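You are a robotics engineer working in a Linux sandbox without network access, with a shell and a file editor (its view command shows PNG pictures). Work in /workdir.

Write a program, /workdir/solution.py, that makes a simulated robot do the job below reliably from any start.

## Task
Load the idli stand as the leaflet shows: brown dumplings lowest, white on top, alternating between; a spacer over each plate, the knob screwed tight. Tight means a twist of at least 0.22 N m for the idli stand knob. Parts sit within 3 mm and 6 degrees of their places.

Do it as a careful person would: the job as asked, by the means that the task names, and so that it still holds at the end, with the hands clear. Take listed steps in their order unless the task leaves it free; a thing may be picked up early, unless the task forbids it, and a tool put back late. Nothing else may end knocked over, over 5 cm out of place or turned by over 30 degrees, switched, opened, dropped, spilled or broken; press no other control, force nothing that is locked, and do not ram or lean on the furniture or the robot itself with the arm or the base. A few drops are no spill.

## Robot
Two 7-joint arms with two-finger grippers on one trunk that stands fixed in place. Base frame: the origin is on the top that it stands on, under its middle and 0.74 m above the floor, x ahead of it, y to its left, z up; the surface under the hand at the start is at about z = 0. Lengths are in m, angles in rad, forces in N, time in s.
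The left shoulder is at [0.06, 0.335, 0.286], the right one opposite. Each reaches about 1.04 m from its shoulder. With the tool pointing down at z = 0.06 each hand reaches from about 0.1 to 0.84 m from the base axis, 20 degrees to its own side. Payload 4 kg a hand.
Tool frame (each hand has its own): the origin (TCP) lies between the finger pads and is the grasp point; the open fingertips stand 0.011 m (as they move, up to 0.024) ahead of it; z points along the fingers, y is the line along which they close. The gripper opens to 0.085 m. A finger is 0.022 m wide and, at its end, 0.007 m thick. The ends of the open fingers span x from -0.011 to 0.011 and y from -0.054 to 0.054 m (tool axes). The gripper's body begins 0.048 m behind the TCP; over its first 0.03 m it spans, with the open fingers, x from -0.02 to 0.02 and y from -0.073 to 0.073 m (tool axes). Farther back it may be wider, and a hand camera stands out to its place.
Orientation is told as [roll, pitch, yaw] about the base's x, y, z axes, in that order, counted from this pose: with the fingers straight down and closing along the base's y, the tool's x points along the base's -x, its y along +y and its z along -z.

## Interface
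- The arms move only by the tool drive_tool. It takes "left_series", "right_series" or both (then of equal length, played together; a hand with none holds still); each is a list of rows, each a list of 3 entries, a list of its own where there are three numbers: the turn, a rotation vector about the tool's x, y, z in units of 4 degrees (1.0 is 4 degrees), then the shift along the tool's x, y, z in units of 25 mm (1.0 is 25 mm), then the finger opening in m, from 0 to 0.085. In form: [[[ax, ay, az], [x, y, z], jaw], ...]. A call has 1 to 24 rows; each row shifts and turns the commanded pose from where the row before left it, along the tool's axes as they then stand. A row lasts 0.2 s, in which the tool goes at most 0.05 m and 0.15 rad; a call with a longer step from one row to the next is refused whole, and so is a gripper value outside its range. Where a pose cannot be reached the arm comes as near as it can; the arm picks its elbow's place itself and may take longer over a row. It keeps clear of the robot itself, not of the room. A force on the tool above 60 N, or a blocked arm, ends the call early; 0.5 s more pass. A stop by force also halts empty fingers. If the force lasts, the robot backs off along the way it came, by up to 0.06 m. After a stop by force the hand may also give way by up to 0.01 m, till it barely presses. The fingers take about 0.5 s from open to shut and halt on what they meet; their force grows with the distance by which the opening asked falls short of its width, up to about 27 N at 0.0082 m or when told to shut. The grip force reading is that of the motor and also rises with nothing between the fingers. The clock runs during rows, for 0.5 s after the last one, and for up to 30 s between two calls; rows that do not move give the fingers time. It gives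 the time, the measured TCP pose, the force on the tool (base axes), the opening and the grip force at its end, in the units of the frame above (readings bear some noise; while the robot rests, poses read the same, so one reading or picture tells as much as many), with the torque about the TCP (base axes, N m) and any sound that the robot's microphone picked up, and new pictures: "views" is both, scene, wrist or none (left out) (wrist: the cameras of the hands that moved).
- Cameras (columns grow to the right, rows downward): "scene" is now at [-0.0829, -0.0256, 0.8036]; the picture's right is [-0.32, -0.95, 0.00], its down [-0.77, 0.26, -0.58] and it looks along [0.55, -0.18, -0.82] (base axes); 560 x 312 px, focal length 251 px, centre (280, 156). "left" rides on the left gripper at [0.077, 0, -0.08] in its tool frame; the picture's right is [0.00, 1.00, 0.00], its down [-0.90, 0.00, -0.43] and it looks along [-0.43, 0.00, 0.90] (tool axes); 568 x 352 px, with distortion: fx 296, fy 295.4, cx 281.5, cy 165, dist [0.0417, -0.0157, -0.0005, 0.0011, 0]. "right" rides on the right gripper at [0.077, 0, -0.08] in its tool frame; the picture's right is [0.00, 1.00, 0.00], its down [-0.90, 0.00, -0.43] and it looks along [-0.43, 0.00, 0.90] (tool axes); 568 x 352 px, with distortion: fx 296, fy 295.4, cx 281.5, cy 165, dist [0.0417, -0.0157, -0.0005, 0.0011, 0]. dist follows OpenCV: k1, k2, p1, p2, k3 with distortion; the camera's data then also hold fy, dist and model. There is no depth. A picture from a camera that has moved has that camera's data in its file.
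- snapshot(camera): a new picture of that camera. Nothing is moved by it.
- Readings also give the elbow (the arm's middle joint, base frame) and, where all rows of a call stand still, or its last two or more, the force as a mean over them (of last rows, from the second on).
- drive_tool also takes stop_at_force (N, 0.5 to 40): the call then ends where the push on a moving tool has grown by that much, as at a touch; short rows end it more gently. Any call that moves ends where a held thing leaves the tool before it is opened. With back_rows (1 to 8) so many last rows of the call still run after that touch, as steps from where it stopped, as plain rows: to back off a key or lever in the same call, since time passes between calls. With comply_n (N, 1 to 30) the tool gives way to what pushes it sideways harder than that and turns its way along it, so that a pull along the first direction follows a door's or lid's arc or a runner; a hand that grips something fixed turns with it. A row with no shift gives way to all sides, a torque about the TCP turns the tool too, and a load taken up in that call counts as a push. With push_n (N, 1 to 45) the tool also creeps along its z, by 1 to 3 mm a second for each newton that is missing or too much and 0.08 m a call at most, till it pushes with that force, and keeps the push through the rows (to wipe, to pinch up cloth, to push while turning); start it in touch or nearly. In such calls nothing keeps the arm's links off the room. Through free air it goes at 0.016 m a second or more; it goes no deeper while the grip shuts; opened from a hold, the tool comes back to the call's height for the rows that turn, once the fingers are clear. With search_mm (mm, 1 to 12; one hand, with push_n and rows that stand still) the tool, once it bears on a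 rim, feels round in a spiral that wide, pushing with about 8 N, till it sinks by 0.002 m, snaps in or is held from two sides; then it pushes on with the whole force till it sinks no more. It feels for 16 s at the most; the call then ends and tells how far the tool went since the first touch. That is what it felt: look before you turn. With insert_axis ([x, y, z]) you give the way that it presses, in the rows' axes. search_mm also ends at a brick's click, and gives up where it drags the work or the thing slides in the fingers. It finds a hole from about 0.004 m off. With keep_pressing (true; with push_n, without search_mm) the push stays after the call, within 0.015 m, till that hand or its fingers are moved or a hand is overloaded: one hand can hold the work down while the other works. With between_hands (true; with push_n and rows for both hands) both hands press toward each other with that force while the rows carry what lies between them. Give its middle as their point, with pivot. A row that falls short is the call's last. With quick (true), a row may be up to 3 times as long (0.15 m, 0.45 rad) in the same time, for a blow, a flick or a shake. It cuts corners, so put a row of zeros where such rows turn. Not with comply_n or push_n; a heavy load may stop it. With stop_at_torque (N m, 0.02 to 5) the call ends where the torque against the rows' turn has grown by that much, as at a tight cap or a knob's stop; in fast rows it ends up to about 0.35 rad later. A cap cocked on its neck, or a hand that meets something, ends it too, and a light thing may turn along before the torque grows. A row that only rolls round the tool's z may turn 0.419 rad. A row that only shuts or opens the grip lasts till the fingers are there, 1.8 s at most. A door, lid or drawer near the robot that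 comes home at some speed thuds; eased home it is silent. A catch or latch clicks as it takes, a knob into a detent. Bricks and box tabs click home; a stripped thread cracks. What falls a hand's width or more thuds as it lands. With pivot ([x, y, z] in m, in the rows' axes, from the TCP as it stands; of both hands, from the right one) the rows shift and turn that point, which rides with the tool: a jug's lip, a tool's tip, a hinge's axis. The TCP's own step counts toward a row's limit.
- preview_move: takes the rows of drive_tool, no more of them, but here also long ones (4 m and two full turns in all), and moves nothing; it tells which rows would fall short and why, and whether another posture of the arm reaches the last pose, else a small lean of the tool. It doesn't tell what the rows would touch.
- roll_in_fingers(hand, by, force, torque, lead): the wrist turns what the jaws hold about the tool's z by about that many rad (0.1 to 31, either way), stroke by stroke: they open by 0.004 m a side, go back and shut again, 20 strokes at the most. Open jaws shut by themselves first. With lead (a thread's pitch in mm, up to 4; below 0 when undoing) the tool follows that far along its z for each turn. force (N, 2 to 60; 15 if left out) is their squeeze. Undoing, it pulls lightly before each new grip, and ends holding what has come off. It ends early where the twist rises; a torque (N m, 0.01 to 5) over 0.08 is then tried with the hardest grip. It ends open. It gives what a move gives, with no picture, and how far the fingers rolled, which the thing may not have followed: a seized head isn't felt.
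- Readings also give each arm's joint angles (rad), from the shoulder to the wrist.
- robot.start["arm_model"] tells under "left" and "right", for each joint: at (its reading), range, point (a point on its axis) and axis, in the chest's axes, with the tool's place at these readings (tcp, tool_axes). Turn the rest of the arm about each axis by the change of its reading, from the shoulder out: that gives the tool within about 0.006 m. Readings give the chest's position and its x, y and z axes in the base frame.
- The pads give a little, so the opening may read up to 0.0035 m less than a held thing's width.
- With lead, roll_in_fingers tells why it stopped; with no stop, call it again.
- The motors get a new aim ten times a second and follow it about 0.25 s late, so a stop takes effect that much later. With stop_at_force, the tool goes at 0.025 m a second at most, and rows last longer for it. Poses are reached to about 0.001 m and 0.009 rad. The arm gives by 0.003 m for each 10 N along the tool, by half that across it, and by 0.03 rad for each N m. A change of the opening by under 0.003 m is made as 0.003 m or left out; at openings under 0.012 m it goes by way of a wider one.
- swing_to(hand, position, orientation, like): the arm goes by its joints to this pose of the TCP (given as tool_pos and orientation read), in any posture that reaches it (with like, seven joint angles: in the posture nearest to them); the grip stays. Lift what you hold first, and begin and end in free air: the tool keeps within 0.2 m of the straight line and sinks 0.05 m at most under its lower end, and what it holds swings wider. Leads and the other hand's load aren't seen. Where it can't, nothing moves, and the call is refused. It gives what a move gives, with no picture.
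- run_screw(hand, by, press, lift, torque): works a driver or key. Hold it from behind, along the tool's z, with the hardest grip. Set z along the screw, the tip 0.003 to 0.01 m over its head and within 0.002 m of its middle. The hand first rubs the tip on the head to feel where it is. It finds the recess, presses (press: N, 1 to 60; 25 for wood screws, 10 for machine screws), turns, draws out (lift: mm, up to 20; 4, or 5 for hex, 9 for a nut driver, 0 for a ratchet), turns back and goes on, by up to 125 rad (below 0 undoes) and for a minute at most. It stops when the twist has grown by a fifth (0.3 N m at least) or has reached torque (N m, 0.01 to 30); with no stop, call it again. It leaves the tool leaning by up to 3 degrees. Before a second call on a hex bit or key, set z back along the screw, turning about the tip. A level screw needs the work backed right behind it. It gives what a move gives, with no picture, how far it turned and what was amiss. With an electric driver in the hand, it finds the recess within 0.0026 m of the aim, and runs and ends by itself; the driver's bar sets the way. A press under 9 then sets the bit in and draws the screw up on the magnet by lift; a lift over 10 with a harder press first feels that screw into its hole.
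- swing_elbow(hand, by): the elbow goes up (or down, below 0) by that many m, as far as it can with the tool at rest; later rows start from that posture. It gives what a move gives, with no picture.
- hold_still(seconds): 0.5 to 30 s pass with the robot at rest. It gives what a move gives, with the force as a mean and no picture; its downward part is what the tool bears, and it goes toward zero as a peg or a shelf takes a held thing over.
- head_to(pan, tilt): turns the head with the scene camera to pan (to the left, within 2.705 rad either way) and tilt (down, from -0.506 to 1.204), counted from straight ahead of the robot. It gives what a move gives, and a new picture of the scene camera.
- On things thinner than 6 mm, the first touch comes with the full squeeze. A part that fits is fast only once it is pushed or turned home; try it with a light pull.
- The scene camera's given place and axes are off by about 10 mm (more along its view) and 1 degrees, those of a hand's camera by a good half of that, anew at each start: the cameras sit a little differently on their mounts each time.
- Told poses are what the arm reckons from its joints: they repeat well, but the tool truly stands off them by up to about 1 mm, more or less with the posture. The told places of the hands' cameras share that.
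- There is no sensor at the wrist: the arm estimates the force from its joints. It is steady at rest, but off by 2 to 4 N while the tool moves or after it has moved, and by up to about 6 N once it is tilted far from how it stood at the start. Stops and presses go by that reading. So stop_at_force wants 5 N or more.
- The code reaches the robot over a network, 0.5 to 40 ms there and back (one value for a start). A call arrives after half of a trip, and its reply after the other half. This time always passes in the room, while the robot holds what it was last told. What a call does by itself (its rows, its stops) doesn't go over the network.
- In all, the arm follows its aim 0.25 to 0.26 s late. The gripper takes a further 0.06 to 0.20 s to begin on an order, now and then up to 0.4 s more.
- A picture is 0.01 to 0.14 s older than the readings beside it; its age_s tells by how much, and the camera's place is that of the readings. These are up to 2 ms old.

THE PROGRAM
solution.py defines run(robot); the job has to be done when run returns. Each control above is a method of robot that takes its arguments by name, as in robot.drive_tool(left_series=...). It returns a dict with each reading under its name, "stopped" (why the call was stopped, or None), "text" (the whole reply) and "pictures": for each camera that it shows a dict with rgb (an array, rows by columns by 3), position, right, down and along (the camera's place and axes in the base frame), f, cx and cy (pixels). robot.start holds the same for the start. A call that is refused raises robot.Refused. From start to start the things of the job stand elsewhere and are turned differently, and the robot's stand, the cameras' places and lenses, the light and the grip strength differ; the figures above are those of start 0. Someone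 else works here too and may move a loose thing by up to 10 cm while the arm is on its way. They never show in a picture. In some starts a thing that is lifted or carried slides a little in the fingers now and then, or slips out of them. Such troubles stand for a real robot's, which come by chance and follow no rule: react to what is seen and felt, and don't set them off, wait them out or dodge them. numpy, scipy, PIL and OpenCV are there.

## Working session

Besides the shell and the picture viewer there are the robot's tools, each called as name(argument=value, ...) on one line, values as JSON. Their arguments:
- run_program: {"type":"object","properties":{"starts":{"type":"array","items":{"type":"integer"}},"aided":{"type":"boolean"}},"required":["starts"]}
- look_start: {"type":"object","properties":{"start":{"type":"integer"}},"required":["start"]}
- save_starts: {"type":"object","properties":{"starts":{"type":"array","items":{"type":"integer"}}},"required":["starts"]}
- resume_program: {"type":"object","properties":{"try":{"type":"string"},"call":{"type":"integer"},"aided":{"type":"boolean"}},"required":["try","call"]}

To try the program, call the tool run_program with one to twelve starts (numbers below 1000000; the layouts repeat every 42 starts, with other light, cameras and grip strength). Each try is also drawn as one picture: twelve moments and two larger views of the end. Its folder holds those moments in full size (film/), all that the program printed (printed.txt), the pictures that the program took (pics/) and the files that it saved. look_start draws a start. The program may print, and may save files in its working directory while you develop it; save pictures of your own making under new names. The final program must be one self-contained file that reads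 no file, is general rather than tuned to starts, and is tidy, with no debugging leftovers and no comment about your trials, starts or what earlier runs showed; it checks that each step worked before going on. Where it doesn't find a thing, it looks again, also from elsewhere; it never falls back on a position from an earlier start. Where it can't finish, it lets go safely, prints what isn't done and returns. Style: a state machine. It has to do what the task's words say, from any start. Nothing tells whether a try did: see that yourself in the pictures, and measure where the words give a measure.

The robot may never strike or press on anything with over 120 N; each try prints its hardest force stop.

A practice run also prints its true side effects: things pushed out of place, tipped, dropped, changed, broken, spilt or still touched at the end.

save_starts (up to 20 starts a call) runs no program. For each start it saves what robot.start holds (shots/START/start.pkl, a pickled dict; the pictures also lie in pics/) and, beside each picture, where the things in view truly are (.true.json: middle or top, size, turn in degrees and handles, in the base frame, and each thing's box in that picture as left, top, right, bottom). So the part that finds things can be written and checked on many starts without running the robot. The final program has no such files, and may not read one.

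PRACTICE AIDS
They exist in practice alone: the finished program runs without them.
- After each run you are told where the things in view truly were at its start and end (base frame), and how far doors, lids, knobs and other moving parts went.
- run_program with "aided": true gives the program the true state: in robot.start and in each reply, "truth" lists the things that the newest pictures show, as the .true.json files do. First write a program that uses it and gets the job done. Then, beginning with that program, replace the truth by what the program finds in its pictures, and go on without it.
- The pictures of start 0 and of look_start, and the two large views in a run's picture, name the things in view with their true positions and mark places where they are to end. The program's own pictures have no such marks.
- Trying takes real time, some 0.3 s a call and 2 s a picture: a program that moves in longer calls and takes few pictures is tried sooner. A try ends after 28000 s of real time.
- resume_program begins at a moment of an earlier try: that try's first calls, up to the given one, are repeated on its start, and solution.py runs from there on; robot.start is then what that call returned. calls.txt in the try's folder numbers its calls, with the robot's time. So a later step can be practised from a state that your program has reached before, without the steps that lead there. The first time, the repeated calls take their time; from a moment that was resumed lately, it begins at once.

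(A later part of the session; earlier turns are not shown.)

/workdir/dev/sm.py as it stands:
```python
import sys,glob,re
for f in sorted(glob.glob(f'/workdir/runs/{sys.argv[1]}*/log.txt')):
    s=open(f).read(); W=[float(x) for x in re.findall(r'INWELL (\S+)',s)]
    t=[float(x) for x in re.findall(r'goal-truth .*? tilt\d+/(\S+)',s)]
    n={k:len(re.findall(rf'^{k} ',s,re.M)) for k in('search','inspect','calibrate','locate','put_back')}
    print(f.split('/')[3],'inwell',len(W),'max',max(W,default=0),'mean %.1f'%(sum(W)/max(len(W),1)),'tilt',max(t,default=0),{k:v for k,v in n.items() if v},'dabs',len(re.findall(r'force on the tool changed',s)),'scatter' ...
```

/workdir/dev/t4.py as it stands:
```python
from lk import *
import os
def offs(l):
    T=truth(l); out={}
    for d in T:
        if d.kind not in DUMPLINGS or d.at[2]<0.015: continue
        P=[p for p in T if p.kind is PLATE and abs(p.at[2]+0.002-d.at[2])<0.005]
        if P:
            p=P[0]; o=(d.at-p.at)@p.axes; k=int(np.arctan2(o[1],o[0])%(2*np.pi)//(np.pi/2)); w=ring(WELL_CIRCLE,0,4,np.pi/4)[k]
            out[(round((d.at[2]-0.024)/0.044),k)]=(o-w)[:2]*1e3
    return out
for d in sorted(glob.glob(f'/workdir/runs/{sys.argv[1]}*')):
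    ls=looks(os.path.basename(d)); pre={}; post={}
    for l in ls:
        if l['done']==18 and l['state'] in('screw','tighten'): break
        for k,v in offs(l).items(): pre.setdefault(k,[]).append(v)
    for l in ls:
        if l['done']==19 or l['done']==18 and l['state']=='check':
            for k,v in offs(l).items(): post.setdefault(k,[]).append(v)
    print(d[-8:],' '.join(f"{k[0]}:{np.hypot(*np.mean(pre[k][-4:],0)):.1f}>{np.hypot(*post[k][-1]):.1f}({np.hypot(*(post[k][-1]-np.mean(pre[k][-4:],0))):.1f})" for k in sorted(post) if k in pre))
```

run_program(starts=[144,145,146,147,148,149,150,151,152,153,154,155], aided=true)

```text
start 144: the program ran to its end; ended at 1166 s after 682 calls; force stops 0; side effects: none; picture: runs/079_start144/film.png
truly, at the start (base frame, m): idli stand foot middle [0.333, 0.131, 0.081], turned -104.0 degrees; idli plate middle [0.258, 0.359, 0.013], turned -92.0 degrees; brass spacer middle [0.186, 0.126, 0.009], turned 49.0 degrees; ragi dumpling middle [0.265, -0.046, 0.021], turned -86.0 degrees; ragi dumpling middle [0.338, -0.109, 0.021], turned -49.0 degrees; ragi dumpling middle [0.411, -0.171, 0.021], turned -12.0 degrees; ragi dumpling middle [0.28, -0.249, 0.021], turned 25.0 degrees; idli plate middle [0.474, 0.353, 0.013], turned -70.0 degrees; brass spacer middle [0.447, 0.072, 0.009], turned 13.0 degrees; ragi dumpling middle [0.401, -0.036, 0.021], turned 62.0 degrees; rice dumpling middle [0.27, -0.114, 0.021], turned 99.0 degrees; ragi dumpling middle [0.343, -0.176, 0.021], turned 136.0 degrees; rice dumpling middle [0.415, -0.239, 0.021], turned 173.0 degrees; idli plate middle [0.261, 0.627, 0.013], turned 51.0 degrees; brass spacer middle [0.102, -0.145, 0.009], turned 13.0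 degrees; rice dumpling middle [0.333, -0.041, 0.021], turned -150.0 degrees
truly, at the end (base frame, m): idli stand foot middle [0.331, 0.131, 0.081], turned -104.0 degrees; idli plate middle [0.331, 0.131, 0.035], turned -153.0 degrees; idli plate middle [0.331, 0.131, 0.079], turned -109.0 degrees; rice dumpling middle [0.287, 0.144, 0.128], turned 80.0 degrees; rice dumpling middle [0.374, 0.114, 0.128], turned 121.0 degrees; idli plate middle [0.331, 0.131, 0.123], turned 116.0 degrees; rice dumpling middle [0.317, 0.088, 0.128], turned -77.0 degrees; rice dumpling middle [0.345, 0.175, 0.128], turned -87.0 degrees; idli stand knob middle [0.331, 0.131, 0.169], turned 64.0 degrees
CHECK: white dumpling of tier 3 has to be set right
The idli stand is loaded and its knob is tight.
tilted []
done 19 troubles 1 real 1027

start 145: the program ran to its end; ended at 1246 s after 826 calls; force stops 0; side effects: none; picture: runs/079_start145/film.png
truly, at the start (base frame, m): idli stand foot middle [0.267, 0.178, 0.081], turned 88.0 degrees; idli plate middle [0.221, 0.4, 0.013], turned -101.0 degrees; ragi dumpling middle [0.243, -0.009, 0.021], turned -85.0 degrees; ragi dumpling middle [0.317, -0.071, 0.021], turned -48.0 degrees; ragi dumpling middle [0.39, -0.134, 0.021], turned -11.0 degrees; ragi dumpling middle [0.26, -0.212, 0.021], turned 26.0 degrees; idli plate middle [0.431, 0.38, 0.013], turned -88.0 degrees; brass spacer middle [0.103, 0.093, 0.009], turned -98.0 degrees; ragi dumpling middle [0.379, 0.002, 0.021], turned 63.0 degrees; rice dumpling middle [0.249, -0.077, 0.021], turned 100.0 degrees; ragi dumpling middle [0.322, -0.139, 0.021], turned 137.0 degrees; rice dumpling middle [0.395, -0.201, 0.021], turned 174.0 degrees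; idli plate middle [0.356, 0.658, 0.013], turned 89.0 degrees; brass spacer middle [0.445, 0.133, 0.009], turned -34.0 degrees; rice dumpling middle [0.311, -0.004, 0.021], turned -149.0 degrees; rice dumpling middle [0.384, -0.066, 0.021], turned -112.0 degrees
truly, at the end (base frame, m): idli plate middle [0.267, 0.174, 0.035], turned -118.0 degrees; idli plate middle [0.267, 0.174, 0.079], turned -72.0 degrees; rice dumpling middle [0.255, 0.218, 0.128], turned 10.0 degrees; rice dumpling middle [0.31, 0.187, 0.128], turned 178.0 degrees; idli plate middle [0.267, 0.174, 0.123], turned -29.0 degrees; rice dumpling middle [0.223, 0.162, 0.128], turned -110.0 degrees; rice dumpling middle [0.279, 0.131, 0.128], turned 54.0 degrees; idli stand knob middle [0.267, 0.174, 0.169], turned 90.0 degrees; dumpling tray middle [0.319, -0.105, 0.005], turned -85.0 degrees
The idli stand is loaded and its knob is tight.
tilted []
done 19 troubles 0 real 1078

start 146: the program ran to its end; ended at 1096 s after 691 calls; force stops 0; side effects: none; picture: runs/079_start146/film.png
truly, at the start (base frame, m): idli stand foot middle [0.326, 0.129, 0.081], turned -51.0 degrees; idli plate middle [0.431, 0.321, 0.013], turned -133.0 degrees; brass spacer middle [0.37, 0.025, 0.009], turned 59.0 degrees; ragi dumpling middle [0.192, 0.015, 0.021], turned -125.0 degrees; ragi dumpling middle [0.209, -0.079, 0.021], turned -88.0 degrees; ragi dumpling middle [0.226, -0.174, 0.021], turned -51.0 degrees; ragi dumpling middle [0.076, -0.152, 0.021], turned -14.0 degrees; idli plate middle [0.554, 0.175, 0.013], turned -130.0 degrees; brass spacer middle [0.242, 0.24, 0.009], turned 72.0 degrees; ragi dumpling middle [0.304, -0.062, 0.021], turned 23.0 degrees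; rice dumpling middle [0.154, -0.04, 0.021], turned 60.0 degrees; ragi dumpling middle [0.17, -0.135, 0.021], turned 97.0 degrees; rice dumpling middle [0.187, -0.23, 0.021], turned 134.0 degrees; idli plate middle [0.662, 0.404, 0.013], turned 54.0 degrees; brass spacer middle [0.143, 0.166, 0.009], turned 151.0 degrees; rice dumpling middle [0.248, -0.023, 0.021], turned 171.0 degrees
truly, at the end (base frame, m): idli stand foot middle [0.326, 0.129, 0.081], turned -53.0 degrees; idli plate middle [0.325, 0.129, 0.035], turned -96.0 degrees; brass spacer middle [0.325, 0.129, 0.057], turned 67.0 degrees; ragi dumpling middle [0.32, 0.083, 0.084], turned -136.0 degrees; idli plate middle [0.325, 0.129, 0.079], turned -51.0 degrees; ragi dumpling middle [0.295, 0.165, 0.04], turned 102.0 degrees; rice dumpling middle [0.298, 0.164, 0.128], turned 104.0 degrees; ragi dumpling middle [0.354, 0.093, 0.04], turned 23.0 degrees; rice dumpling middle [0.361, 0.158, 0.128], turned 22.0 degrees; idli plate middle [0.326, 0.129, 0.123], turned 173.0 degrees; rice dumpling middle [0.371, 0.124, 0.084], turned 155.0 degrees; rice dumpling middle [0.291, 0.1, 0.128], turned -27.0 degrees; rice dumpling middle [0.356, 0.094, 0.128], turned 170.0 degrees; idli stand knob middle [0.326, 0.129, 0.169], turned -73.0 degrees; leaflet middle [0.498, -0.158, 0.133], turned -135.0 degrees
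CHECK: brown dumpling of tier 2 has to be set right
The idli stand is loaded and its knob is tight.
tilted []
done 19 troubles 1 real 968

start 147: the program ran to its end; ended at 1278 s after 791 calls; force stops 0; side effects: none; picture: runs/079_start147/film.png
truly, at the start (base frame, m): idli stand foot middle [0.427, 0.143, 0.081], turned 97.0 degrees; idli plate middle [0.239, 0.352, 0.013], turned 100.0 degrees; brass spacer middle [0.232, 0.526, 0.009], turned 20.0 degrees; ragi dumpling middle [0.301, 0.002, 0.021], turned -86.0 degrees; ragi dumpling middle [0.374, -0.061, 0.021], turned -49.0 degrees; ragi dumpling middle [0.447, -0.123, 0.021], turned -12.0 degrees; ragi dumpling middle [0.317, -0.202, 0.021], turned 25.0 degrees; idli plate middle [0.448, 0.331, 0.013], turned -86.0 degrees; brass spacer middle [0.313, 0.218, 0.009], turned -35.0 degrees; ragi dumpling middle [0.437, 0.012, 0.021], turned 62.0 degrees; rice dumpling middle [0.306, -0.066, 0.021], turned 99.0 degrees; ragi dumpling middle [0.38, -0.128, 0.021], turned 136.0 degrees; rice dumpling middle [0.453, -0.191, 0.021], turned 173.0 degrees; idli plate middle [0.442, 0.603, 0.013], turned -54.0 degrees; brass spacer middle [0.306, 0.165, 0.009], turned 13.0 degrees; rice dumpling middle [0.369, 0.007, 0.021], turned -150.0 degrees
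truly, at the end (base frame, m): idli plate middle [0.429, 0.144, 0.079], turned -10.0 degrees; idli plate middle [0.429, 0.144, 0.035], turned -144.0 degrees; rice dumpling middle [0.437, 0.188, 0.128], turned 161.0 degrees; rice dumpling middle [0.421, 0.098, 0.128], turned -154.0 degrees; idli plate middle [0.43, 0.144, 0.123], turned -145.0 degrees; rice dumpling middle [0.384, 0.151, 0.128], turned -74.0 degrees; rice dumpling middle [0.474, 0.135, 0.128], turned -59.0 degrees; idli stand knob middle [0.429, 0.144, 0.169], turned 26.0 degrees
CARRY: the white dumpling does not sit in the fingers as it did
CHECK: white dumpling of tier 3 is not seen in its place
The idli stand is loaded and its knob is tight.
tilted []
done 19 troubles 2 real 1082

start 148: the program ran to its end; ended at 1164 s after 685 calls; force stops 0; side effects: none; picture: runs/079_start148/film.png
truly, at the start (base frame, m): idli stand foot middle [0.441, 0.159, 0.081], turned 78.0 degrees; idli plate middle [0.745, 0.066, 0.013], turned -178.0 degrees; brass spacer middle [0.515, -0.029, 0.009], turned 19.0 degrees; ragi dumpling middle [0.406, -0.028, 0.021], turned -173.0 degrees; ragi dumpling middle [0.348, -0.104, 0.021], turned -136.0 degrees; ragi dumpling middle [0.289, -0.18, 0.021], turned -99.0 degrees; ragi dumpling middle [0.204, -0.054, 0.021], turned -62.0 degrees; idli plate middle [0.684, -0.146, 0.013], turned -159.0 degrees; brass spacer middle [0.593, 0.126, 0.009], turned -103.0 degrees; ragi dumpling middle [0.424, -0.163, 0.021], turned -25.0 degrees; rice dumpling middle [0.339, -0.036, 0.021], turned 12.0 degrees; ragi dumpling middle [0.28, -0.113, 0.021], turned 49.0 degrees; rice dumpling middle [0.221, -0.189, 0.021], turned 86.0 degrees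; idli plate middle [1.002, -0.066, 0.013], turned 168.0 degrees; brass spacer middle [0.219, 0.102, 0.009], turned -108.0 degrees; rice dumpling middle [0.415, -0.095, 0.021], turned 123.0 degrees
truly, at the end (base frame, m): idli stand foot middle [0.442, 0.16, 0.081], turned 65.0 degrees; idli plate middle [0.442, 0.16, 0.035], turned -133.0 degrees; brass spacer middle [0.442, 0.16, 0.101], turned 35.0 degrees; ragi dumpling middle [0.487, 0.162, 0.04], turned -179.0 degrees; ragi dumpling middle [0.439, 0.207, 0.041], turned -59.0 degrees; idli plate middle [0.442, 0.16, 0.079], turned -178.0 degrees; brass spacer middle [0.442, 0.16, 0.057], turned -87.0 degrees; ragi dumpling middle [0.443, 0.113, 0.04], turned -98.0 degrees; rice dumpling middle [0.409, 0.191, 0.084], turned 69.0 degrees; idli plate middle [0.442, 0.16, 0.123], turned -133.0 degrees; rice dumpling middle [0.475, 0.129, 0.084], turned 119.0 degrees; rice dumpling middle [0.396, 0.159, 0.128], turned -94.0 degrees; rice dumpling middle [0.44, 0.205, 0.128], turned -48.0 degrees; rice dumpling middle [0.444, 0.114, 0.128], turned 111.0 degrees; idli stand knob middle [0.442, 0.16, 0.169], turned -58.0 degrees; leaflet middle [0.547, -0.371, 0.133], turned 179.0 degrees
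PICK: the way down to the spacer has to be planned anew
CHECK: white dumpling of tier 3 has to be set right
The idli stand is loaded and its knob is tight.
tilted []
done 19 troubles 2 real 1110

start 149: the program ran to its end; ended at 1354 s after 812 calls; force stops 0; side effects: none; picture: runs/079_start149/film.png
truly, at the start (base frame, m): idli stand foot middle [0.548, -0.04, 0.081], turned 179.0 degrees; idli plate middle [0.711, 0.143, 0.013], turned 77.0 degrees; brass spacer middle [0.565, 0.108, 0.009], turned -116.0 degrees; ragi dumpling middle [0.353, -0.046, 0.021], turned -175.0 degrees; ragi dumpling middle [0.292, -0.12, 0.021], turned -138.0 degrees; ragi dumpling middle [0.23, -0.194, 0.021], turned -101.0 degrees; ragi dumpling middle [0.15, -0.065, 0.021], turned -64.0 degrees; idli plate middle [0.752, -0.1, 0.013], turned -162.0 degrees; brass spacer middle [0.43, 0.212, 0.009], turned 39.0 degrees; ragi dumpling middle [0.366, -0.181, 0.021], turned -27.0 degrees; rice dumpling middle [0.285, -0.052, 0.021], turned 10.0 degrees; ragi dumpling middle [0.224, -0.126, 0.021], turned 47.0 degrees; rice dumpling middle [0.163, -0.2, 0.021], turned 84.0 degrees; idli plate middle [0.982, -0.09, 0.013], turned 155.0 degrees; brass spacer middle [0.605, -0.188, 0.009], turned -172.0 degrees; rice dumpling middle [0.36, -0.114, 0.021], turned 121.0 degrees
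truly, at the end (base frame, m): idli stand foot middle [0.548, -0.039, 0.081], turned 177.0 degrees; idli plate middle [0.547, -0.039, 0.079], turned 140.0 degrees; brass spacer middle [0.548, -0.039, 0.057], turned -148.0 degrees; idli plate middle [0.548, -0.039, 0.035], turned -174.0 degrees; brass spacer middle [0.548, -0.039, 0.145], turned -14.0 degrees; rice dumpling middle [0.575, -0.003, 0.128], turned -67.0 degrees; idli plate middle [0.547, -0.039, 0.123], turned 95.0 degrees; brass spacer middle [0.547, -0.039, 0.101], turned -114.0 degrees; rice dumpling middle [0.512, -0.009, 0.128], turned -115.0 degrees; rice dumpling middle [0.518, -0.073, 0.128], turned -177.0 degrees; rice dumpling middle [0.582, -0.068, 0.128], turned 130.0 degrees; idli stand knob middle [0.548, -0.039, 0.169], turned 155.0 degrees; leaflet middle [0.538, -0.362, 0.133], turned 180.0 degrees
CHECK: brown dumpling of tier 1 has to be set right
CARRY: the white dumpling does not sit in the fingers as it did
CHECK: white dumpling of tier 2 is not seen in its place
The idli stand is loaded and its knob is tight.
tilted []
done 19 troubles 3 real 1169

start 150: the program ran to its end; ended at 1168 s after 699 calls; force stops 0; side effects: none; picture: runs/079_start150/film.png
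truly, at the start (base frame, m): idli stand foot middle [0.4, 0.243, 0.081], turned 98.0 degrees; idli plate middle [0.235, 0.444, 0.013], turned -81.0 degrees; brass spacer middle [0.129, 0.202, 0.009], turned -7.0 degrees; ragi dumpling middle [0.361, 0.088, 0.021], turned -105.0 degrees; ragi dumpling middle [0.409, 0.004, 0.021], turned -68.0 degrees; ragi dumpling middle [0.457, -0.079, 0.021], turned -31.0 degrees; ragi dumpling middle [0.308, -0.109, 0.021], turned 6.0 degrees; idli plate middle [0.47, 0.43, 0.013], turned -70.0 degrees; ragi dumpling middle [0.492, 0.053, 0.021], turned 43.0 degrees; rice dumpling middle [0.343, 0.022, 0.021], turned 80.0 degrees; ragi dumpling middle [0.392, -0.061, 0.021], turned 117.0 degrees; rice dumpling middle [0.44, -0.145, 0.021], turned 154.0 degrees; idli plate middle [0.439, 0.657, 0.013], turned 162.0 degrees; brass spacer middle [0.186, 0.262, 0.009], turned -155.0 degrees; rice dumpling middle [0.427, 0.07, 0.021], turned -169.0 degrees; rice dumpling middle [0.475, -0.013, 0.021], turned -132.0 degrees
truly, at the end (base frame, m): idli stand foot middle [0.4, 0.244, 0.081], turned 96.0 degrees; idli plate middle [0.4, 0.244, 0.079], turned -128.0 degrees; brass spacer middle [0.4, 0.244, 0.145], turned 103.0 degrees; idli plate middle [0.4, 0.244, 0.035], turned -83.0 degrees; rice dumpling middle [0.429, 0.28, 0.128], turned 171.0 degrees; idli plate middle [0.4, 0.244, 0.123], turned 96.0 degrees; rice dumpling middle [0.365, 0.273, 0.128], turned 6.0 degrees; rice dumpling middle [0.372, 0.208, 0.128], turned -7.0 degrees; rice dumpling middle [0.436, 0.216, 0.128], turned -50.0 degrees; idli stand knob middle [0.4, 0.244, 0.169], turned -139.0 degrees; dumpling tray middle [0.4, -0.028, 0.005], turned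 -105.0 degrees
The idli stand is loaded and its knob is tight.
tilted []
done 19 troubles 0 real 991

start 151: the program ran to its end; ended at 1033 s after 646 calls; force stops 0; side effects: none; picture: runs/079_start151/film.png
truly, at the start (base frame, m): idli stand foot middle [0.358, 0.119, 0.081], turned -93.0 degrees; idli plate middle [0.253, 0.351, 0.013], turned -106.0 degrees; ragi dumpling middle [0.297, -0.036, 0.021], turned -87.0 degrees; ragi dumpling middle [0.368, -0.101, 0.021], turned -50.0 degrees; ragi dumpling middle [0.44, -0.165, 0.021], turned -13.0 degrees; ragi dumpling middle [0.307, -0.24, 0.021], turned 24.0 degrees; idli plate middle [0.47, 0.33, 0.013], turned -70.0 degrees; ragi dumpling middle [0.433, -0.029, 0.021], turned 61.0 degrees; rice dumpling middle [0.3, -0.104, 0.021], turned 98.0 degrees; ragi dumpling middle [0.372, -0.169, 0.021], turned 135.0 degrees; rice dumpling middle [0.443, -0.233, 0.021], turned 172.0 degrees; idli plate middle [0.398, 0.608, 0.013], turned -76.0 degrees; rice dumpling middle [0.365, -0.033, 0.021], turned -151.0 degrees; rice dumpling middle [0.436, -0.097, 0.021], turned -114.0 degrees; rice dumpling middle [0.304, -0.172, 0.021], turned -77.0 degrees; rice dumpling middle [0.375, -0.237, 0.021], turned -40.0 degrees
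truly, at the end (base frame, m): idli stand foot middle [0.36, 0.119, 0.081], turned -97.0 degrees; idli plate middle [0.36, 0.119, 0.079], turned 129.0 degrees; idli plate middle [0.36, 0.118, 0.035], turned -95.0 degrees; rice dumpling middle [0.332, 0.154, 0.128], turned -170.0 degrees; rice dumpling middle [0.39, 0.083, 0.128], turned -153.0 degrees; idli plate middle [0.36, 0.119, 0.123], turned -96.0 degrees; rice dumpling middle [0.315, 0.123, 0.084], turned 153.0 degrees; rice dumpling middle [0.325, 0.09, 0.128], turned -13.0 degrees; rice dumpling middle [0.396, 0.149, 0.128], turned 72.0 degrees; idli stand knob middle [0.36, 0.119, 0.169], turned 94.0 degrees
The idli stand is loaded and its knob is tight.
tilted []
done 19 troubles 0 real 911

start 152: the program ran to its end; ended at 1085 s after 654 calls; force stops 0; side effects: none; picture: runs/079_start152/film.png
truly, at the start (base frame, m): idli stand foot middle [0.538, -0.128, 0.081], turned -85.0 degrees; idli plate middle [0.699, 0.05, 0.013], turned -171.0 degrees; brass spacer middle [0.563, 0.089, 0.009], turned -51.0 degrees; ragi dumpling middle [0.36, -0.046, 0.021], turned 173.0 degrees; ragi dumpling middle [0.284, -0.105, 0.021], turned -150.0 degrees; ragi dumpling middle [0.209, -0.164, 0.021], turned -113.0 degrees; ragi dumpling middle [0.157, -0.021, 0.021], turned -76.0 degrees; idli plate middle [0.745, -0.153, 0.013], turned -171.0 degrees; brass spacer middle [0.436, 0.211, 0.009], turned -138.0 degrees; ragi dumpling middle [0.344, -0.181, 0.021], turned -39.0 degrees; rice dumpling middle [0.292, -0.038, 0.021], turned -2.0 degrees; ragi dumpling middle [0.217, -0.097, 0.021], turned 35.0 degrees; rice dumpling middle [0.141, -0.156, 0.021], turned 72.0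 degrees; idli plate middle [0.999, -0.059, 0.013], turned 16.0 degrees; brass spacer middle [0.365, 0.135, 0.009], turned 24.0 degrees; rice dumpling middle [0.352, -0.113, 0.021], turned 109.0 degrees
truly, at the end (base frame, m): idli stand foot middle [0.536, -0.129, 0.081], turned -87.0 degrees; idli plate middle [0.535, -0.13, 0.079], turned 110.0 degrees; brass spacer middle [0.536, -0.13, 0.057], turned -96.0 degrees; ragi dumpling middle [0.577, -0.113, 0.041], turned 162.0 degrees; ragi dumpling middle [0.492, -0.148, 0.041], turned 90.0 degrees; idli plate middle [0.535, -0.13, 0.035], turned 156.0 degrees; brass spacer middle [0.535, -0.13, 0.145], turned 159.0 degrees; ragi dumpling middle [0.518, -0.088, 0.04], turned 50.0 degrees; rice dumpling middle [0.521, -0.087, 0.128], turned -24.0 degrees; rice dumpling middle [0.579, -0.115, 0.128], turned -81.0 degrees; idli plate middle [0.535, -0.13, 0.123], turned -26.0 degrees; brass spacer middle [0.535, -0.13, 0.101], turned -29.0 degrees; rice dumpling middle [0.492, -0.111, 0.084], turned 89.0 degrees; rice dumpling middle [0.576, -0.149, 0.084], turned 12.0 degrees; rice dumpling middle [0.491, -0.144, 0.128], turned -140.0 degrees; rice dumpling middle [0.551, -0.173, 0.128], turned 83.0 degrees
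The idli stand is loaded and its knob is tight.
tilted []
done 19 troubles 0 real 1074

start 153: the program ran to its end; ended at 1201 s after 748 calls; force stops 0; side effects: none; picture: runs/079_start153/film.png
truly, at the start (base frame, m): idli stand foot middle [0.413, -0.044, 0.081], turned 1.0 degrees; idli plate middle [0.196, -0.101, 0.013], turned -4.0 degrees; brass spacer middle [0.427, -0.22, 0.009], turned 113.0 degrees; ragi dumpling middle [0.581, -0.057, 0.021], turned 2.0 degrees; ragi dumpling middle [0.646, 0.013, 0.021], turned 39.0 degrees; ragi dumpling middle [0.712, 0.083, 0.021], turned 76.0 degrees; ragi dumpling middle [0.784, -0.05, 0.021], turned 113.0 degrees; idli plate middle [0.215, 0.116, 0.013], turned 9.0 degrees; brass spacer middle [0.503, 0.129, 0.009], turned 79.0 degrees; ragi dumpling middle [0.576, 0.079, 0.021], turned 150.0 degrees; rice dumpling middle [0.648, -0.055, 0.021], turned -173.0 degrees; ragi dumpling middle [0.714, 0.016, 0.021], turned -136.0 degrees; rice dumpling middle [0.78, 0.086, 0.021], turned -99.0 degrees; idli plate middle [0.001, 0.159, 0.013], turned 90.0 degrees; brass spacer middle [0.501, 0.07, 0.009], turned -10.0 degrees; rice dumpling middle [0.578, 0.011, 0.021], turned -62.0 degrees
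truly, at the end (base frame, m): idli stand foot middle [0.414, -0.044, 0.081], turned 0.0 degrees; idli plate middle [0.414, -0.043, 0.035], turned -45.0 degrees; ragi dumpling middle [0.368, -0.043, 0.04], turned -34.0 degrees; ragi dumpling middle [0.382, -0.077, 0.084], turned 163.0 degrees; idli plate middle [0.414, -0.043, 0.079], turned 0.0 degrees; brass spacer middle [0.414, -0.043, 0.145], turned 105.0 degrees; rice dumpling middle [0.448, -0.076, 0.084], turned -105.0 degrees; ragi dumpling middle [0.415, -0.09, 0.04], turned -26.0 degrees; rice dumpling middle [0.46, -0.044, 0.128], turned -1.0 degrees; idli plate middle [0.414, -0.043, 0.123], turned 44.0 degrees; rice dumpling middle [0.383, -0.01, 0.084], turned -52.0 degrees; rice dumpling middle [0.416, 0.002, 0.128], turned 54.0 degrees; rice dumpling middle [0.368, -0.043, 0.128], turned 119.0 degrees; rice dumpling middle [0.414, -0.089, 0.128], turned 156.0 degrees; idli stand knob middle [0.414, -0.044, 0.169], turned -108.0 degrees; leaflet middle [0.464, 0.316, 0.133], turned -2.0 degrees
CARRY: the brown dumpling does not sit in the fingers as it did
CHECK: brown dumpling of tier 1 is not seen in its place
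The idli stand is loaded and its knob is tight.
tilted []
done 19 troubles 2 real 1051

start 154: the program ran to its end; ended at 1196 s after 749 calls; force stops 0; side effects: none; picture: runs/079_start154/film.png
truly, at the start (base frame, m): idli stand foot middle [0.335, 0.148, 0.081], turned -138.0 degrees; idli plate middle [0.293, 0.384, 0.013], turned 4.0 degrees; brass spacer middle [0.085, 0.088, 0.009], turned -143.0 degrees; ragi dumpling middle [0.206, 0.033, 0.021], turned -132.0 degrees; ragi dumpling middle [0.211, -0.063, 0.021], turned -95.0 degrees; ragi dumpling middle [0.217, -0.159, 0.021], turned -58.0 degrees; ragi dumpling middle [0.07, -0.119, 0.021], turned -21.0 degrees; idli plate middle [0.522, 0.23, 0.013], turned -122.0 degrees; brass spacer middle [0.173, 0.236, 0.009], turned 27.0 degrees; ragi dumpling middle [0.307, -0.057, 0.021], turned 16.0 degrees; rice dumpling middle [0.161, -0.018, 0.021], turned 53.0 degrees; ragi dumpling middle [0.166, -0.114, 0.021], turned 90.0 degrees; rice dumpling middle [0.171, -0.21, 0.021], turned 127.0 degrees; idli plate middle [0.585, 0.529, 0.013], turned 150.0 degrees; brass spacer middle [0.217, 0.204, 0.009], turned -26.0 degrees; rice dumpling middle [0.257, -0.012, 0.021], turned 164.0 degrees
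truly, at the end (base frame, m): idli stand foot middle [0.336, 0.148, 0.081], turned -151.0 degrees; idli plate middle [0.336, 0.148, 0.079], turned -31.0 degrees; ragi dumpling middle [0.313, 0.109, 0.04], turned -17.0 degrees; ragi dumpling middle [0.347, 0.104, 0.084], turned 176.0 degrees; idli plate middle [0.336, 0.148, 0.035], turned -75.0 degrees; ragi dumpling middle [0.375, 0.126, 0.04], turned -42.0 degrees; rice dumpling middle [0.36, 0.187, 0.128], turned -56.0 degrees; idli plate middle [0.336, 0.148, 0.123], turned 103.0 degrees; rice dumpling middle [0.296, 0.172, 0.128], turned -42.0 degrees; rice dumpling middle [0.312, 0.11, 0.128], turned -95.0 degrees; rice dumpling middle [0.374, 0.125, 0.128], turned 40.0 degrees; idli stand knob middle [0.336, 0.148, 0.169], turned -151.0 degrees; leaflet middle [0.551, -0.098, 0.133], turned -135.0 degrees
CALIBRATE: the plate to measure the camera by is not where it was
The idli stand is loaded and its knob is tight.
tilted []
done 19 troubles 1 real 1116

start 155: the program ran to its end; ended at 1282 s after 810 calls; force stops 0; side effects: none; picture: runs/079_start155/film.png
truly, at the start (base frame, m): idli stand foot middle [0.539, -0.101, 0.081], turned 173.0 degrees; idli plate middle [0.739, 0.045, 0.013], turned -159.0 degrees; brass spacer middle [0.557, -0.206, 0.009], turned 15.0 degrees; ragi dumpling middle [0.369, -0.005, 0.021], turned -174.0 degrees; ragi dumpling middle [0.309, -0.08, 0.021], turned -137.0 degrees; ragi dumpling middle [0.249, -0.155, 0.021], turned -100.0 degrees; ragi dumpling middle [0.166, -0.028, 0.021], turned -63.0 degrees; idli plate middle [0.74, -0.174, 0.013], turned -166.0 degrees; brass spacer middle [0.599, 0.166, 0.009], turned 62.0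 degrees; ragi dumpling middle [0.384, -0.14, 0.021], turned -26.0 degrees; rice dumpling middle [0.301, -0.012, 0.021], turned 11.0 degrees; ragi dumpling middle [0.242, -0.088, 0.021], turned 48.0 degrees; rice dumpling middle [0.182, -0.163, 0.021], turned 85.0 degrees; idli plate middle [0.967, 0.027, 0.013], turned -96.0 degrees; brass spacer middle [0.304, 0.126, 0.009], turned -176.0 degrees; rice dumpling middle [0.377, -0.072, 0.021], turned 122.0 degrees
truly, at the end (base frame, m): idli plate middle [0.54, -0.1, 0.079], turned 173.0 degrees; idli plate middle [0.541, -0.1, 0.035], turned 128.0 degrees; rice dumpling middle [0.548, -0.054, 0.128], turned 15.0 degrees; rice dumpling middle [0.535, -0.145, 0.128], turned 89.0 degrees; idli plate middle [0.541, -0.1, 0.123], turned 127.0 degrees; brass spacer middle [0.54, -0.1, 0.145], turned -142.0 degrees; rice dumpling middle [0.496, -0.092, 0.128], turned 120.0 degrees; rice dumpling middle [0.586, -0.105, 0.128], turned -12.0 degrees; idli stand knob middle [0.54, -0.1, 0.169], turned 80.0 degrees; leaflet middle [0.501, -0.362, 0.133], turned -180.0 degrees
CHECK: brown dumpling of tier 1 has to be set right
The idli stand is loaded and its knob is tight.
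tilted []
done 19 troubles 1 real 1094
```

```bash
cd /workdir/dev && ./py t4.py 079; ./py t6.py 079; ./py sm.py 079 | cut -c1-220 | head -80
```

```text
start144 0:0.4>0.8(0.8) 0:1.1>1.8(1.1) 0:1.1>0.3(1.5) 0:1.8>0.8(1.3) 1:0.7>0.4(0.8) 1:0.9>1.4(0.8) 1:0.6>1.1(0.5) 1:0.7>0.4(0.6) 2:1.8>2.0(1.5) 2:1.9>2.1(1.5)
start145 0:1.4>0.4(1.3) 0:1.1>1.1(1.3) 0:1.6>1.1(0.6) 0:1.0>1.2(0.4) 1:1.4>1.0(1.2) 1:0.3>1.5(1.2) 1:1.1>1.3(0.4) 1:1.2>1.0(0.3) 2:0.6>1.3(0.7) 2:0.4>0.7(0.8)
start146 0:0.8>0.3(0.6) 0:1.1>1.0(0.5) 0:0.3>1.1(0.9) 0:0.3>0.3(0.5) 1:0.4>0.8(0.4) 1:0.4>0.8(0.4) 1:0.4>0.3(0.6) 2:1.2>1.4(0.4) 2:0.3>1.3(1.2)
start147 0:1.1>0.6(1.1) 0:0.5>1.0(0.6) 0:0.5>0.6(0.4) 0:0.5>0.6(1.0) 1:0.7>0.5(1.0) 1:1.2>1.7(0.8) 1:1.1>1.5(0.5) 2:0.5>1.2(0.8) 2:1.1>1.6(1.7)
start148 0:1.0>1.2(0.5) 0:1.3>1.0(0.2) 0:1.3>1.7(0.9) 0:0.8>1.2(0.8) 1:0.8>0.9(1.6) 1:1.3>0.7(0.5) 1:0.4>0.5(0.5) 1:2.3>0.7(2.2) 2:1.4>1.1(1.0)
start149 0:0.4>1.3(1.2) 0:0.4>1.2(1.6) 0:1.0>2.0(1.6) 0:0.7>1.3(1.2) 1:0.6>2.2(1.8) 1:0.7>0.2(0.7) 1:1.5>1.0(1.9) 1:1.5>1.0(2.5) 2:1.7>1.7(0.4)
start150 0:1.0>0.7(0.3) 0:0.8>1.5(1.3) 0:0.2>0.7(0.7) 0:0.8>0.8(0.3) 1:0.5>0.8(0.6) 1:1.4>0.8(1.0) 1:1.6>1.5(0.4) 1:0.6>0.7(0.4) 2:1.0>0.3(1.0)
start151 0:0.7>0.5(0.8) 0:1.5>0.9(0.8) 0:1.5>1.6(0.2) 0:0.7>0.5(0.3) 1:0.0>1.1(1.1) 1:1.0>0.3(0.9) 1:1.0>0.8(0.4) 2:1.5>1.1(0.5) 2:0.7>1.2(0.5)
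start152 0:1.3>1.5(0.2) 0:0.3>0.5(0.8) 0:1.2>1.1(1.2) 0:1.6>1.1(0.8) 1:1.3>1.4(1.2) 1:1.7>0.9(1.3) 1:1.3>0.5(0.8) 2:0.7>0.5(0.2) 2:1.3>1.1(1.4)
start153 0:1.3>1.0(1.0) 0:0.2>0.0(0.2) 0:0.8>0.0(0.8) 0:1.6>1.4(0.2) 1:1.0>0.7(1.5) 1:0.1>1.6(1.5) 1:0.9>1.6(0.8) 1:0.1>1.5(1.6) 2:0.8>1.6(1.0) 2:0.2>0.2(0.4)
start154 0:1.1>1.3(0.3) 0:1.4>1.5(0.9) 0:1.2>1.0(0.7) 0:1.1>0.8(0.4) 1:0.7>0.9(1.5) 1:0.7>1.1(0.4) 1:0.7>0.6(1.0) 1:1.7>0.6(1.3) 2:1.4>0.4(1.1)
start155 0:1.6>1.4(0.3) 0:1.3>0.8(0.6) 0:0.9>0.9(0.5) 0:0.6>0.7(1.0) 1:1.0>1.5(0.9) 1:0.2>0.4(0.2) 1:1.3>0.7(0.6) 2:0.6>0.7(1.3) 2:0.8>0.7(1.6)
079_start144 dyaw   -2 shift 0.0 tang  0.1 rms 1.1 max end 2.1 grip 39.9 6 
079_start145 dyaw  -17 shift 1.0 tang -0.1 rms 0.9 max end 1.5 grip 26.6 7 1.96
079_start146 dyaw   -4 shift 0.0 tang  0.1 rms 0.7 max end 1.4 grip 31.6 6 
079_start147 dyaw  -29 shift 3.2 tang -0.1 rms 0.9 max end 1.7 grip 30.7 6 
079_start148 dyaw  -15 shift 1.0 tang -0.3 rms 1.1 max end 1.7 grip 41.4 6 
079_start149 dyaw   -3 shift 1.4 tang  0.5 rms 1.6 max end 2.2 grip 41.6 6 
079_start150 dyaw   -3 shift 2.2 tang  0.2 rms 0.8 max end 1.5 grip 20.5 6 
079_start151 dyaw   -6 shift 1.0 tang  0.2 rms 0.7 max end 1.6 grip 39.7 7 1.03
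079_start152 dyaw   -4 shift 1.4 tang -0.3 rms 1.0 max end 1.5 grip 27.6 6 
079_start153 dyaw   -2 shift 1.4 tang -0.1 rms 1.0 max end 1.6 grip 24.4 6 
079_start154 dyaw  -14 shift 0.0 tang  0.4 rms 0.9 max end 1.5 grip 39.2 7 1.63
079_start155 dyaw  -16 shift 1.4 tang -0.0 rms 0.9 max end 1.5 grip 39.1 6 
079_start144 inwell 9 max 1.9 mean 1.0 tilt 0.0 {'search': 3, 'calibrate': 2} dabs 11 scatter ['0.27', '0.58']
079_start145 inwell 9 max 1.7 mean 1.1 tilt 0.0 {'search': 1, 'calibrate': 2} dabs 23 scatter ['0.55', '0.26']
079_start146 inwell 9 max 1.2 mean 0.7 tilt 0.0 {'search': 2, 'calibrate': 1} dabs 13 scatter ['0.36']
079_start147 inwell 9 max 1.2 mean 0.9 tilt 0.0 {'search': 2, 'inspect': 2, 'calibrate': 2} dabs 13 scatter ['0.33', '0.31']
079_start148 inwell 9 max 2.3 mean 1.2 tilt 0.0 {'search': 2, 'calibrate': 1} dabs 14 scatter ['0.19']
079_start149 inwell 9 max 1.7 mean 0.9 tilt 0.0 {'search': 3, 'inspect': 3, 'calibrate': 1} dabs 15 scatter ['0.42']
079_start150 inwell 9 max 1.6 mean 0.9 tilt 0.0 {'search': 2, 'calibrate': 2} dabs 13 scatter ['0.32', '0.36']
079_start151 inwell 9 max 1.5 mean 1.0 tilt 0.0 {'search': 1, 'calibrate': 1} dabs 8 scatter ['0.35']
079_start152 inwell 9 max 1.7 mean 1.2 tilt 0.0 {'search': 1, 'calibrate': 1} dabs 7 scatter ['0.23']
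079_start153 inwell 9 max 2.1 mean 0.8 tilt 0.0 {'search': 2, 'inspect': 1, 'calibrate': 2} dabs 10 scatter ['0.50', '0.36']
079_start154 inwell 9 max 1.7 mean 1.1 tilt 0.0 {'search': 4, 'calibrate': 3} dabs 12 scatter ['0.40', '0.36']
079_start155 inwell 9 max 1.3 mean 0.7 tilt 0.0 {'search': 3, 'calibrate': 2} dabs 15 scatter ['0.39', '0.27']
```

```bash
cd /workdir/runs; for s in 144 145 147 148 150 153 154 155; do echo == $s; grep -E "twist zero|^screw|^run_down|^tighten|stroke" 079_start$s/log.txt | cut -c1-210 | tail -9; done
```

```text
== 144
   stroke 4.68 of 5.23 step 0.20 False z 189.3 -> 188.3 F -4.5 -> -1.4 Tz 0.11 0.0353 39.4
run_down [561] looks 111-110 t1039 r894 
   stroke 4.71 of 5.25 step 0.20 False z 189.4 -> 188.2 F -3.9 -> -3.5 Tz 0.16 0.0357 39.8
run_down [569] looks 111-110 t1058 r914 
   stroke 3.53 of 3.89 step 0.20 False z 190.1 -> 189.2 F -5.6 -> -4.5 Tz 0.26 0.036 39.9
run_down [578] looks 111-110 t1073 r931 
   twist zero 0.16 step 0.1 n 45 mean -0.03 [-0.08, 0.03, 0.11, 0.06, -0.01, -0.01, 0.08, 0.1, 0.27] F -10 z 187.8 plate [117.0] knob []
   twist zero 0.20 step 0.025 n 8 mean 0.25 [0.3, 0.28, 0.23, 0.1, 0.23, 0.26, 0.25, 0.38] F -1 z 260.9 plate [116.0] knob []
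tighten [585] looks 111-110 t1153 r1021 
== 145
   stroke 1.96 of 2.63 step 0.20 False z 189.4 -> 188.9 F -3.3 -> -3.8 Tz 0.05 0.036 26.6
run_down [643] looks 99-98 t1086 r949 
   twist zero 0.02 step 0.1 n 24 mean 0.07 [0.08, 0.08, -0.02, 0.04, 0.1, 0.13, 0.07, 0.14, 0.2] F -10 z 188.4 plate [-27.0] knob []
   twist zero 0.01 step 0.025 n 8 mean 0.17 [0.2, 0.09, 0.11, 0.12, 0.18, 0.19, 0.25, 0.2] F -10 z 189.7 plate [-27.0] knob []
   twist zero 0.11 step 0.025 n 8 mean 0.10 [0.04, 0.11, 0.16, 0.05, 0.14, 0.05, 0.09, 0.12] F -7 z 188.7 plate [-27.0] knob []
   twist zero 0.06 step 0.1 n 3 mean 0.16 [0.16, 0.14, 0.18] F -10 z 190.1 plate [-27.0] knob []
   twist zero 0.10 step 0.025 n 8 mean 0.23 [0.3, 0.21, 0.14, 0.17, 0.28, 0.25, 0.29, 0.22] F -10 z 189.0 plate [-28.0] knob []
   twist zero 0.06 step 0.025 n 8 mean 0.36 [0.3, 0.34, 0.31, 0.36, 0.43, 0.39, 0.33, 0.41] F 2 z 259.3 plate [-29.0] knob []
tighten [650] looks 99-98 t1227 r1070 
== 147
   stroke 4.95 of 5.38 step 0.20 False z 188.8 -> 187.9 F -4.8 -> -6.2 Tz -0.08 0.0355 30.7
run_down [641] looks 116-115 t1127 r959 
   stroke 3.53 of 3.79 step 0.20 False z 190.1 -> 189.4 F -4.4 -> -2.2 Tz -0.04 0.0355 30.7
run_down [650] looks 116-115 t1144 r974 
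   twist zero -0.07 step 0.1 n 29 mean -0.01 [0.02, 0.05, 0.08, 0.1, 0.1, 0.08, 0.11, 0.12, 0.17] F -9 z 188.4 plate [-139.0] knob []
   twist zero -0.03 step 0.025 n 8 mean 0.11 [0.04, 0.08, 0.08, 0.11, 0.11, 0.16, 0.12, 0.22] F -13 z 188.6 plate [-139.0] knob []
   twist zero -0.05 step 0.1 n 3 mean 0.20 [0.11, 0.22, 0.27] F -7 z 189.9 plate [-139.0] knob []
   twist zero -0.09 step 0.025 n 8 mean 0.30 [0.35, 0.29, 0.32, 0.27, 0.34, 0.24, 0.26, 0.29] F -2 z 260.0 plate [-145.0] knob []
tighten [657] looks 116-115 t1249 r1069 
== 148
   stroke 5.08 of 5.43 step 0.20 False z 189.2 -> 187.9 F -5.0 -> -4.4 Tz -0.08 0.0356 40.9
run_down [577] looks 105-104 t1046 r1000 
   stroke 5.13 of 5.46 step 0.20 False z 190.4 -> 189.2 F -4.9 -> -5.0 Tz -0.07 0.0356 42.1
run_down [586] looks 105-104 t1064 r1018 
   stroke 3.02 of 3.17 step 0.20 False z 189.0 -> 188.3 F -4.9 -> -5.5 Tz -0.10 0.0356 41.4
run_down [594] looks 105-104 t1079 r1033 
   twist zero -0.07 step 0.1 n 28 mean 0.05 [0.04, 0.04, 0.05, 0.12, 0.02, 0.04, 0.09, 0.13, 0.17] F -15 z 188.3 plate [-133.0] knob []
   twist zero -0.06 step 0.025 n 8 mean 0.25 [0.11, 0.21, 0.3, 0.23, 0.24, 0.29, 0.31, 0.28] F -1 z 256.8 plate [-133.0] knob []
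tighten [602] looks 105-104 t1145 r1098 
== 150
   stroke 5.43 of 5.61 step 0.20 False z 188.9 -> 187.7 F -5.4 -> -5.0 Tz 0.01 0.0356 21.0
run_down [561] looks 103-102 t1035 r877 
   stroke 2.05 of 2.10 step 0.20 False z 189.2 -> 188.7 F -5.4 -> -5.7 Tz 0.05 0.0356 20.5
run_down [569] looks 103-102 t1049 r890 
   twist zero -0.02 step 0.1 n 23 mean 0.04 [0.0, 0.13, -0.04, -0.01, 0.07, 0.12, 0.17, 0.05, 0.19] F -4 z 188.5 plate [98.0] knob []
   twist zero -0.02 step 0.025 n 8 mean 0.11 [0.16, 0.13, 0.03, 0.1, 0.16, 0.15, 0.09, 0.04] F -6 z 189.0 plate [97.0] knob []
   twist zero -0.00 step 0.1 n 3 mean 0.20 [0.19, 0.07, 0.33] F -3 z 189.1 plate [97.0] knob []
   twist zero -0.00 step 0.025 n 8 mean 0.30 [0.29, 0.28, 0.26, 0.24, 0.33, 0.29, 0.22, 0.46] F -2 z 256.7 plate [96.0] knob []
tighten [576] looks 103-102 t1145 r979 
== 153
   stroke 4.63 of 5.21 step 0.20 False z 188.6 -> 187.4 F -3.8 -> -3.9 Tz -0.17 0.0356 25.1
run_down [605] looks 113-112 t1068 r937 
   stroke 4.15 of 4.65 step 0.20 False z 188.8 -> 187.7 F -5.3 -> -3.6 Tz -0.02 0.0352 24.4
run_down [614] looks 113-112 t1085 r954 
   twist zero -0.08 step 0.1 n 22 mean 0.04 [-0.01, 0.05, 0.07, -0.05, 0.16, -0.06, 0.07, 0.18, 0.19] F -8 z 187.8 plate [46.0] knob []
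   twist zero -0.07 step 0.025 n 8 mean 0.15 [0.12, 0.18, 0.13, 0.19, 0.18, 0.19, 0.17, 0.08] F -10 z 187.9 plate [45.0] knob []
   twist zero -0.10 step 0.025 n 8 mean 0.17 [0.14, 0.1, 0.12, 0.16, 0.24, 0.23, 0.26, 0.14] F -6 z 188.3 plate [45.0] knob []
   twist zero -0.11 step 0.025 n 8 mean 0.29 [0.17, 0.09, 0.32, 0.42, 0.3, 0.34, 0.4, 0.3] F 2 z 257.5 plate [44.0] knob []
tighten [622] looks 113-112 t1189 r1044 
== 154
   stroke 3.87 of 4.83 step 0.20 False z 188.9 -> 188.3 F -3.9 -> -3.5 Tz -0.05 0.0353 39.6
run_down [609] looks 107-106 t1073 r1007 
   stroke 1.63 of 2.04 step 0.20 False z 189.2 -> 188.8 F -4.9 -> -3.8 Tz 0.15 0.0356 39.2
run_down [617] looks 107-106 t1088 r1021 
   twist zero -0.04 step 0.1 n 25 mean -0.02 [0.0, 0.0, -0.03, 0.0, 0.11, 0.02, 0.1, 0.12, 0.26] F -11 z 188.8 plate [105.0] knob []
   twist zero -0.07 step 0.025 n 8 mean 0.07 [0.12, 0.1, 0.08, 0.09, 0.01, 0.04, 0.06, 0.02] F -15 z 189.1 plate [105.0] knob []
   twist zero -0.10 step 0.1 n 2 mean 0.26 [0.26, 0.25] F -7 z 188.9 plate [105.0] knob []
   twist zero 0.01 step 0.025 n 8 mean 0.39 [0.27, 0.32, 0.34, 0.39, 0.39, 0.46, 0.46, 0.51] F 0 z 262.9 plate [103.0] knob []
tighten [625] looks 107-106 t1184 r1108 
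== 155
run_down [638] looks 111-110 t1115 r959 
   stroke 2.66 of 2.80 step 0.20 False z 188.6 -> 188.3 F -5.2 -> -3.6 Tz 0.34 0.0357 39.1
run_down [647] looks 111-110 t1130 r974 
   twist zero 0.25 step 0.1 n 22 mean 0.08 [0.12, -0.06, -0.0, -0.03, 0.04, -0.01, 0.09, 0.2, 0.14] F -12 z 188.1 plate [128.0] knob []
   twist zero 0.25 step 0.025 n 8 mean 0.15 [0.21, 0.2, 0.14, 0.22, 0.13, 0.12, 0.15, 0.05] F -16 z 189.8 plate [128.0] knob []
   twist zero 0.24 step 0.025 n 8 mean 0.07 [0.13, 0.15, 0.09, 0.06, 0.08, -0.02, 0.02, 0.04] F -11 z 188.6 plate [128.0] knob []
   twist zero 0.20 step 0.1 n 2 mean 0.21 [0.22, 0.19] F -19 z 188.7 plate [128.0] knob []
   twist zero 0.23 step 0.025 n 8 mean 0.27 [0.18, 0.23, 0.27, 0.2, 0.26, 0.31, 0.41, 0.33] F -1 z 257.1 plate [127.0] knob []
tighten [655] looks 111-110 t1247 r1078 
```

```bash
cd /workdir/src; wc -l *.py; cat a_head.py
```

```text
    88 a_head.py
   110 b_arm.py
    89 d_view.py
   122 e_room.py
   147 f_things.py
   365 f_when_seen.py
   166 g_plan.py
   420 h_world.py
   235 k_rig.py
   923 m_job.py
  2665 total
"""Loads the idli stand: three plates, a spacer and four dumplings on each, then the knob.

Layers, from the bottom up: geometry, arm model, obstacles, cameras and detectors, motion,
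and the state machine (class Job) that works through the leaflet's steps.
Lengths are in metres and angles in radians, in the robot's base frame unless noted.
"""
from contextlib import suppress
from dataclasses import dataclass, field
from enum import Enum
from functools import cached_property
from itertools import chain, islice, product
from operator import attrgetter, itemgetter

import cv2
import numpy as np
from scipy import ndimage
from scipy.optimize import least_squares
from scipy.sparse.csgraph import dijkstra
from scipy.spatial.transform import Rotation

SIDES = ("left", "right")
UP = np.array([0.0, 0.0, 1.0])
DEG = np.pi / 180


# ---------------------------------------------------------------- geometry

def wrap(angle, period=2 * np.pi):
    return (angle + period / 2) % period - period / 2


def flat(heading):
    """Level unit vector(s) with the given heading."""
    return np.stack([np.cos(heading), np.sin(heading), np.zeros_like(heading)], -1)


def at_height(point, z):
    return np.array([point[0], point[1], z], float)


def gap(a, b):
    """Level distance between two points."""
    return float(np.hypot(a[0] - b[0], a[1] - b[1]))


def bearing(start, end):
    return float(np.arctan2(end[1] - start[1], end[0] - start[0]))


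def turn(axis, angle):
    """Rotation matrices about the x (0), y (1) or z (2) axis."""
    angle = np.asarray(angle, float)
    i, j = (axis + 1) % 3, (axis + 2) % 3
    out = np.zeros(angle.shape + (3, 3))
    out[..., axis, axis] = 1
    out[..., i, i] = out[..., j, j] = np.cos(angle)
    out[..., j, i] = np.sin(angle)
    out[..., i, j] = -np.sin(angle)
    return out


def rotation(vector):
    return Rotation.from_rotvec(vector).as_matrix()


def rotation_vector(matrix):
    return Rotation.from_matrix(matrix).as_rotvec()


def tool_axes(heading, lean):
    """Fingers down, leaned toward the heading; a positive lean puts the camera on top."""
    return turn(2, heading) @ turn(1, np.pi - np.asarray(lean)) @ turn(2, np.pi)


def ring(radius, z, count, phase=0.0):
    return radius * flat(phase + np.arange(count) * 2 * np.pi / count) + z * UP


FINGERS_DOWN = np.diag([-1.0, 1.0, -1.0])


def axes_from_angles(angles):
    return Rotation.from_euler("xyz", angles).as_matrix() @ FINGERS_DOWN


def angles_from_axes(axes):
    return Rotation.from_matrix(axes @ FINGERS_DOWN).as_euler("xyz")
```

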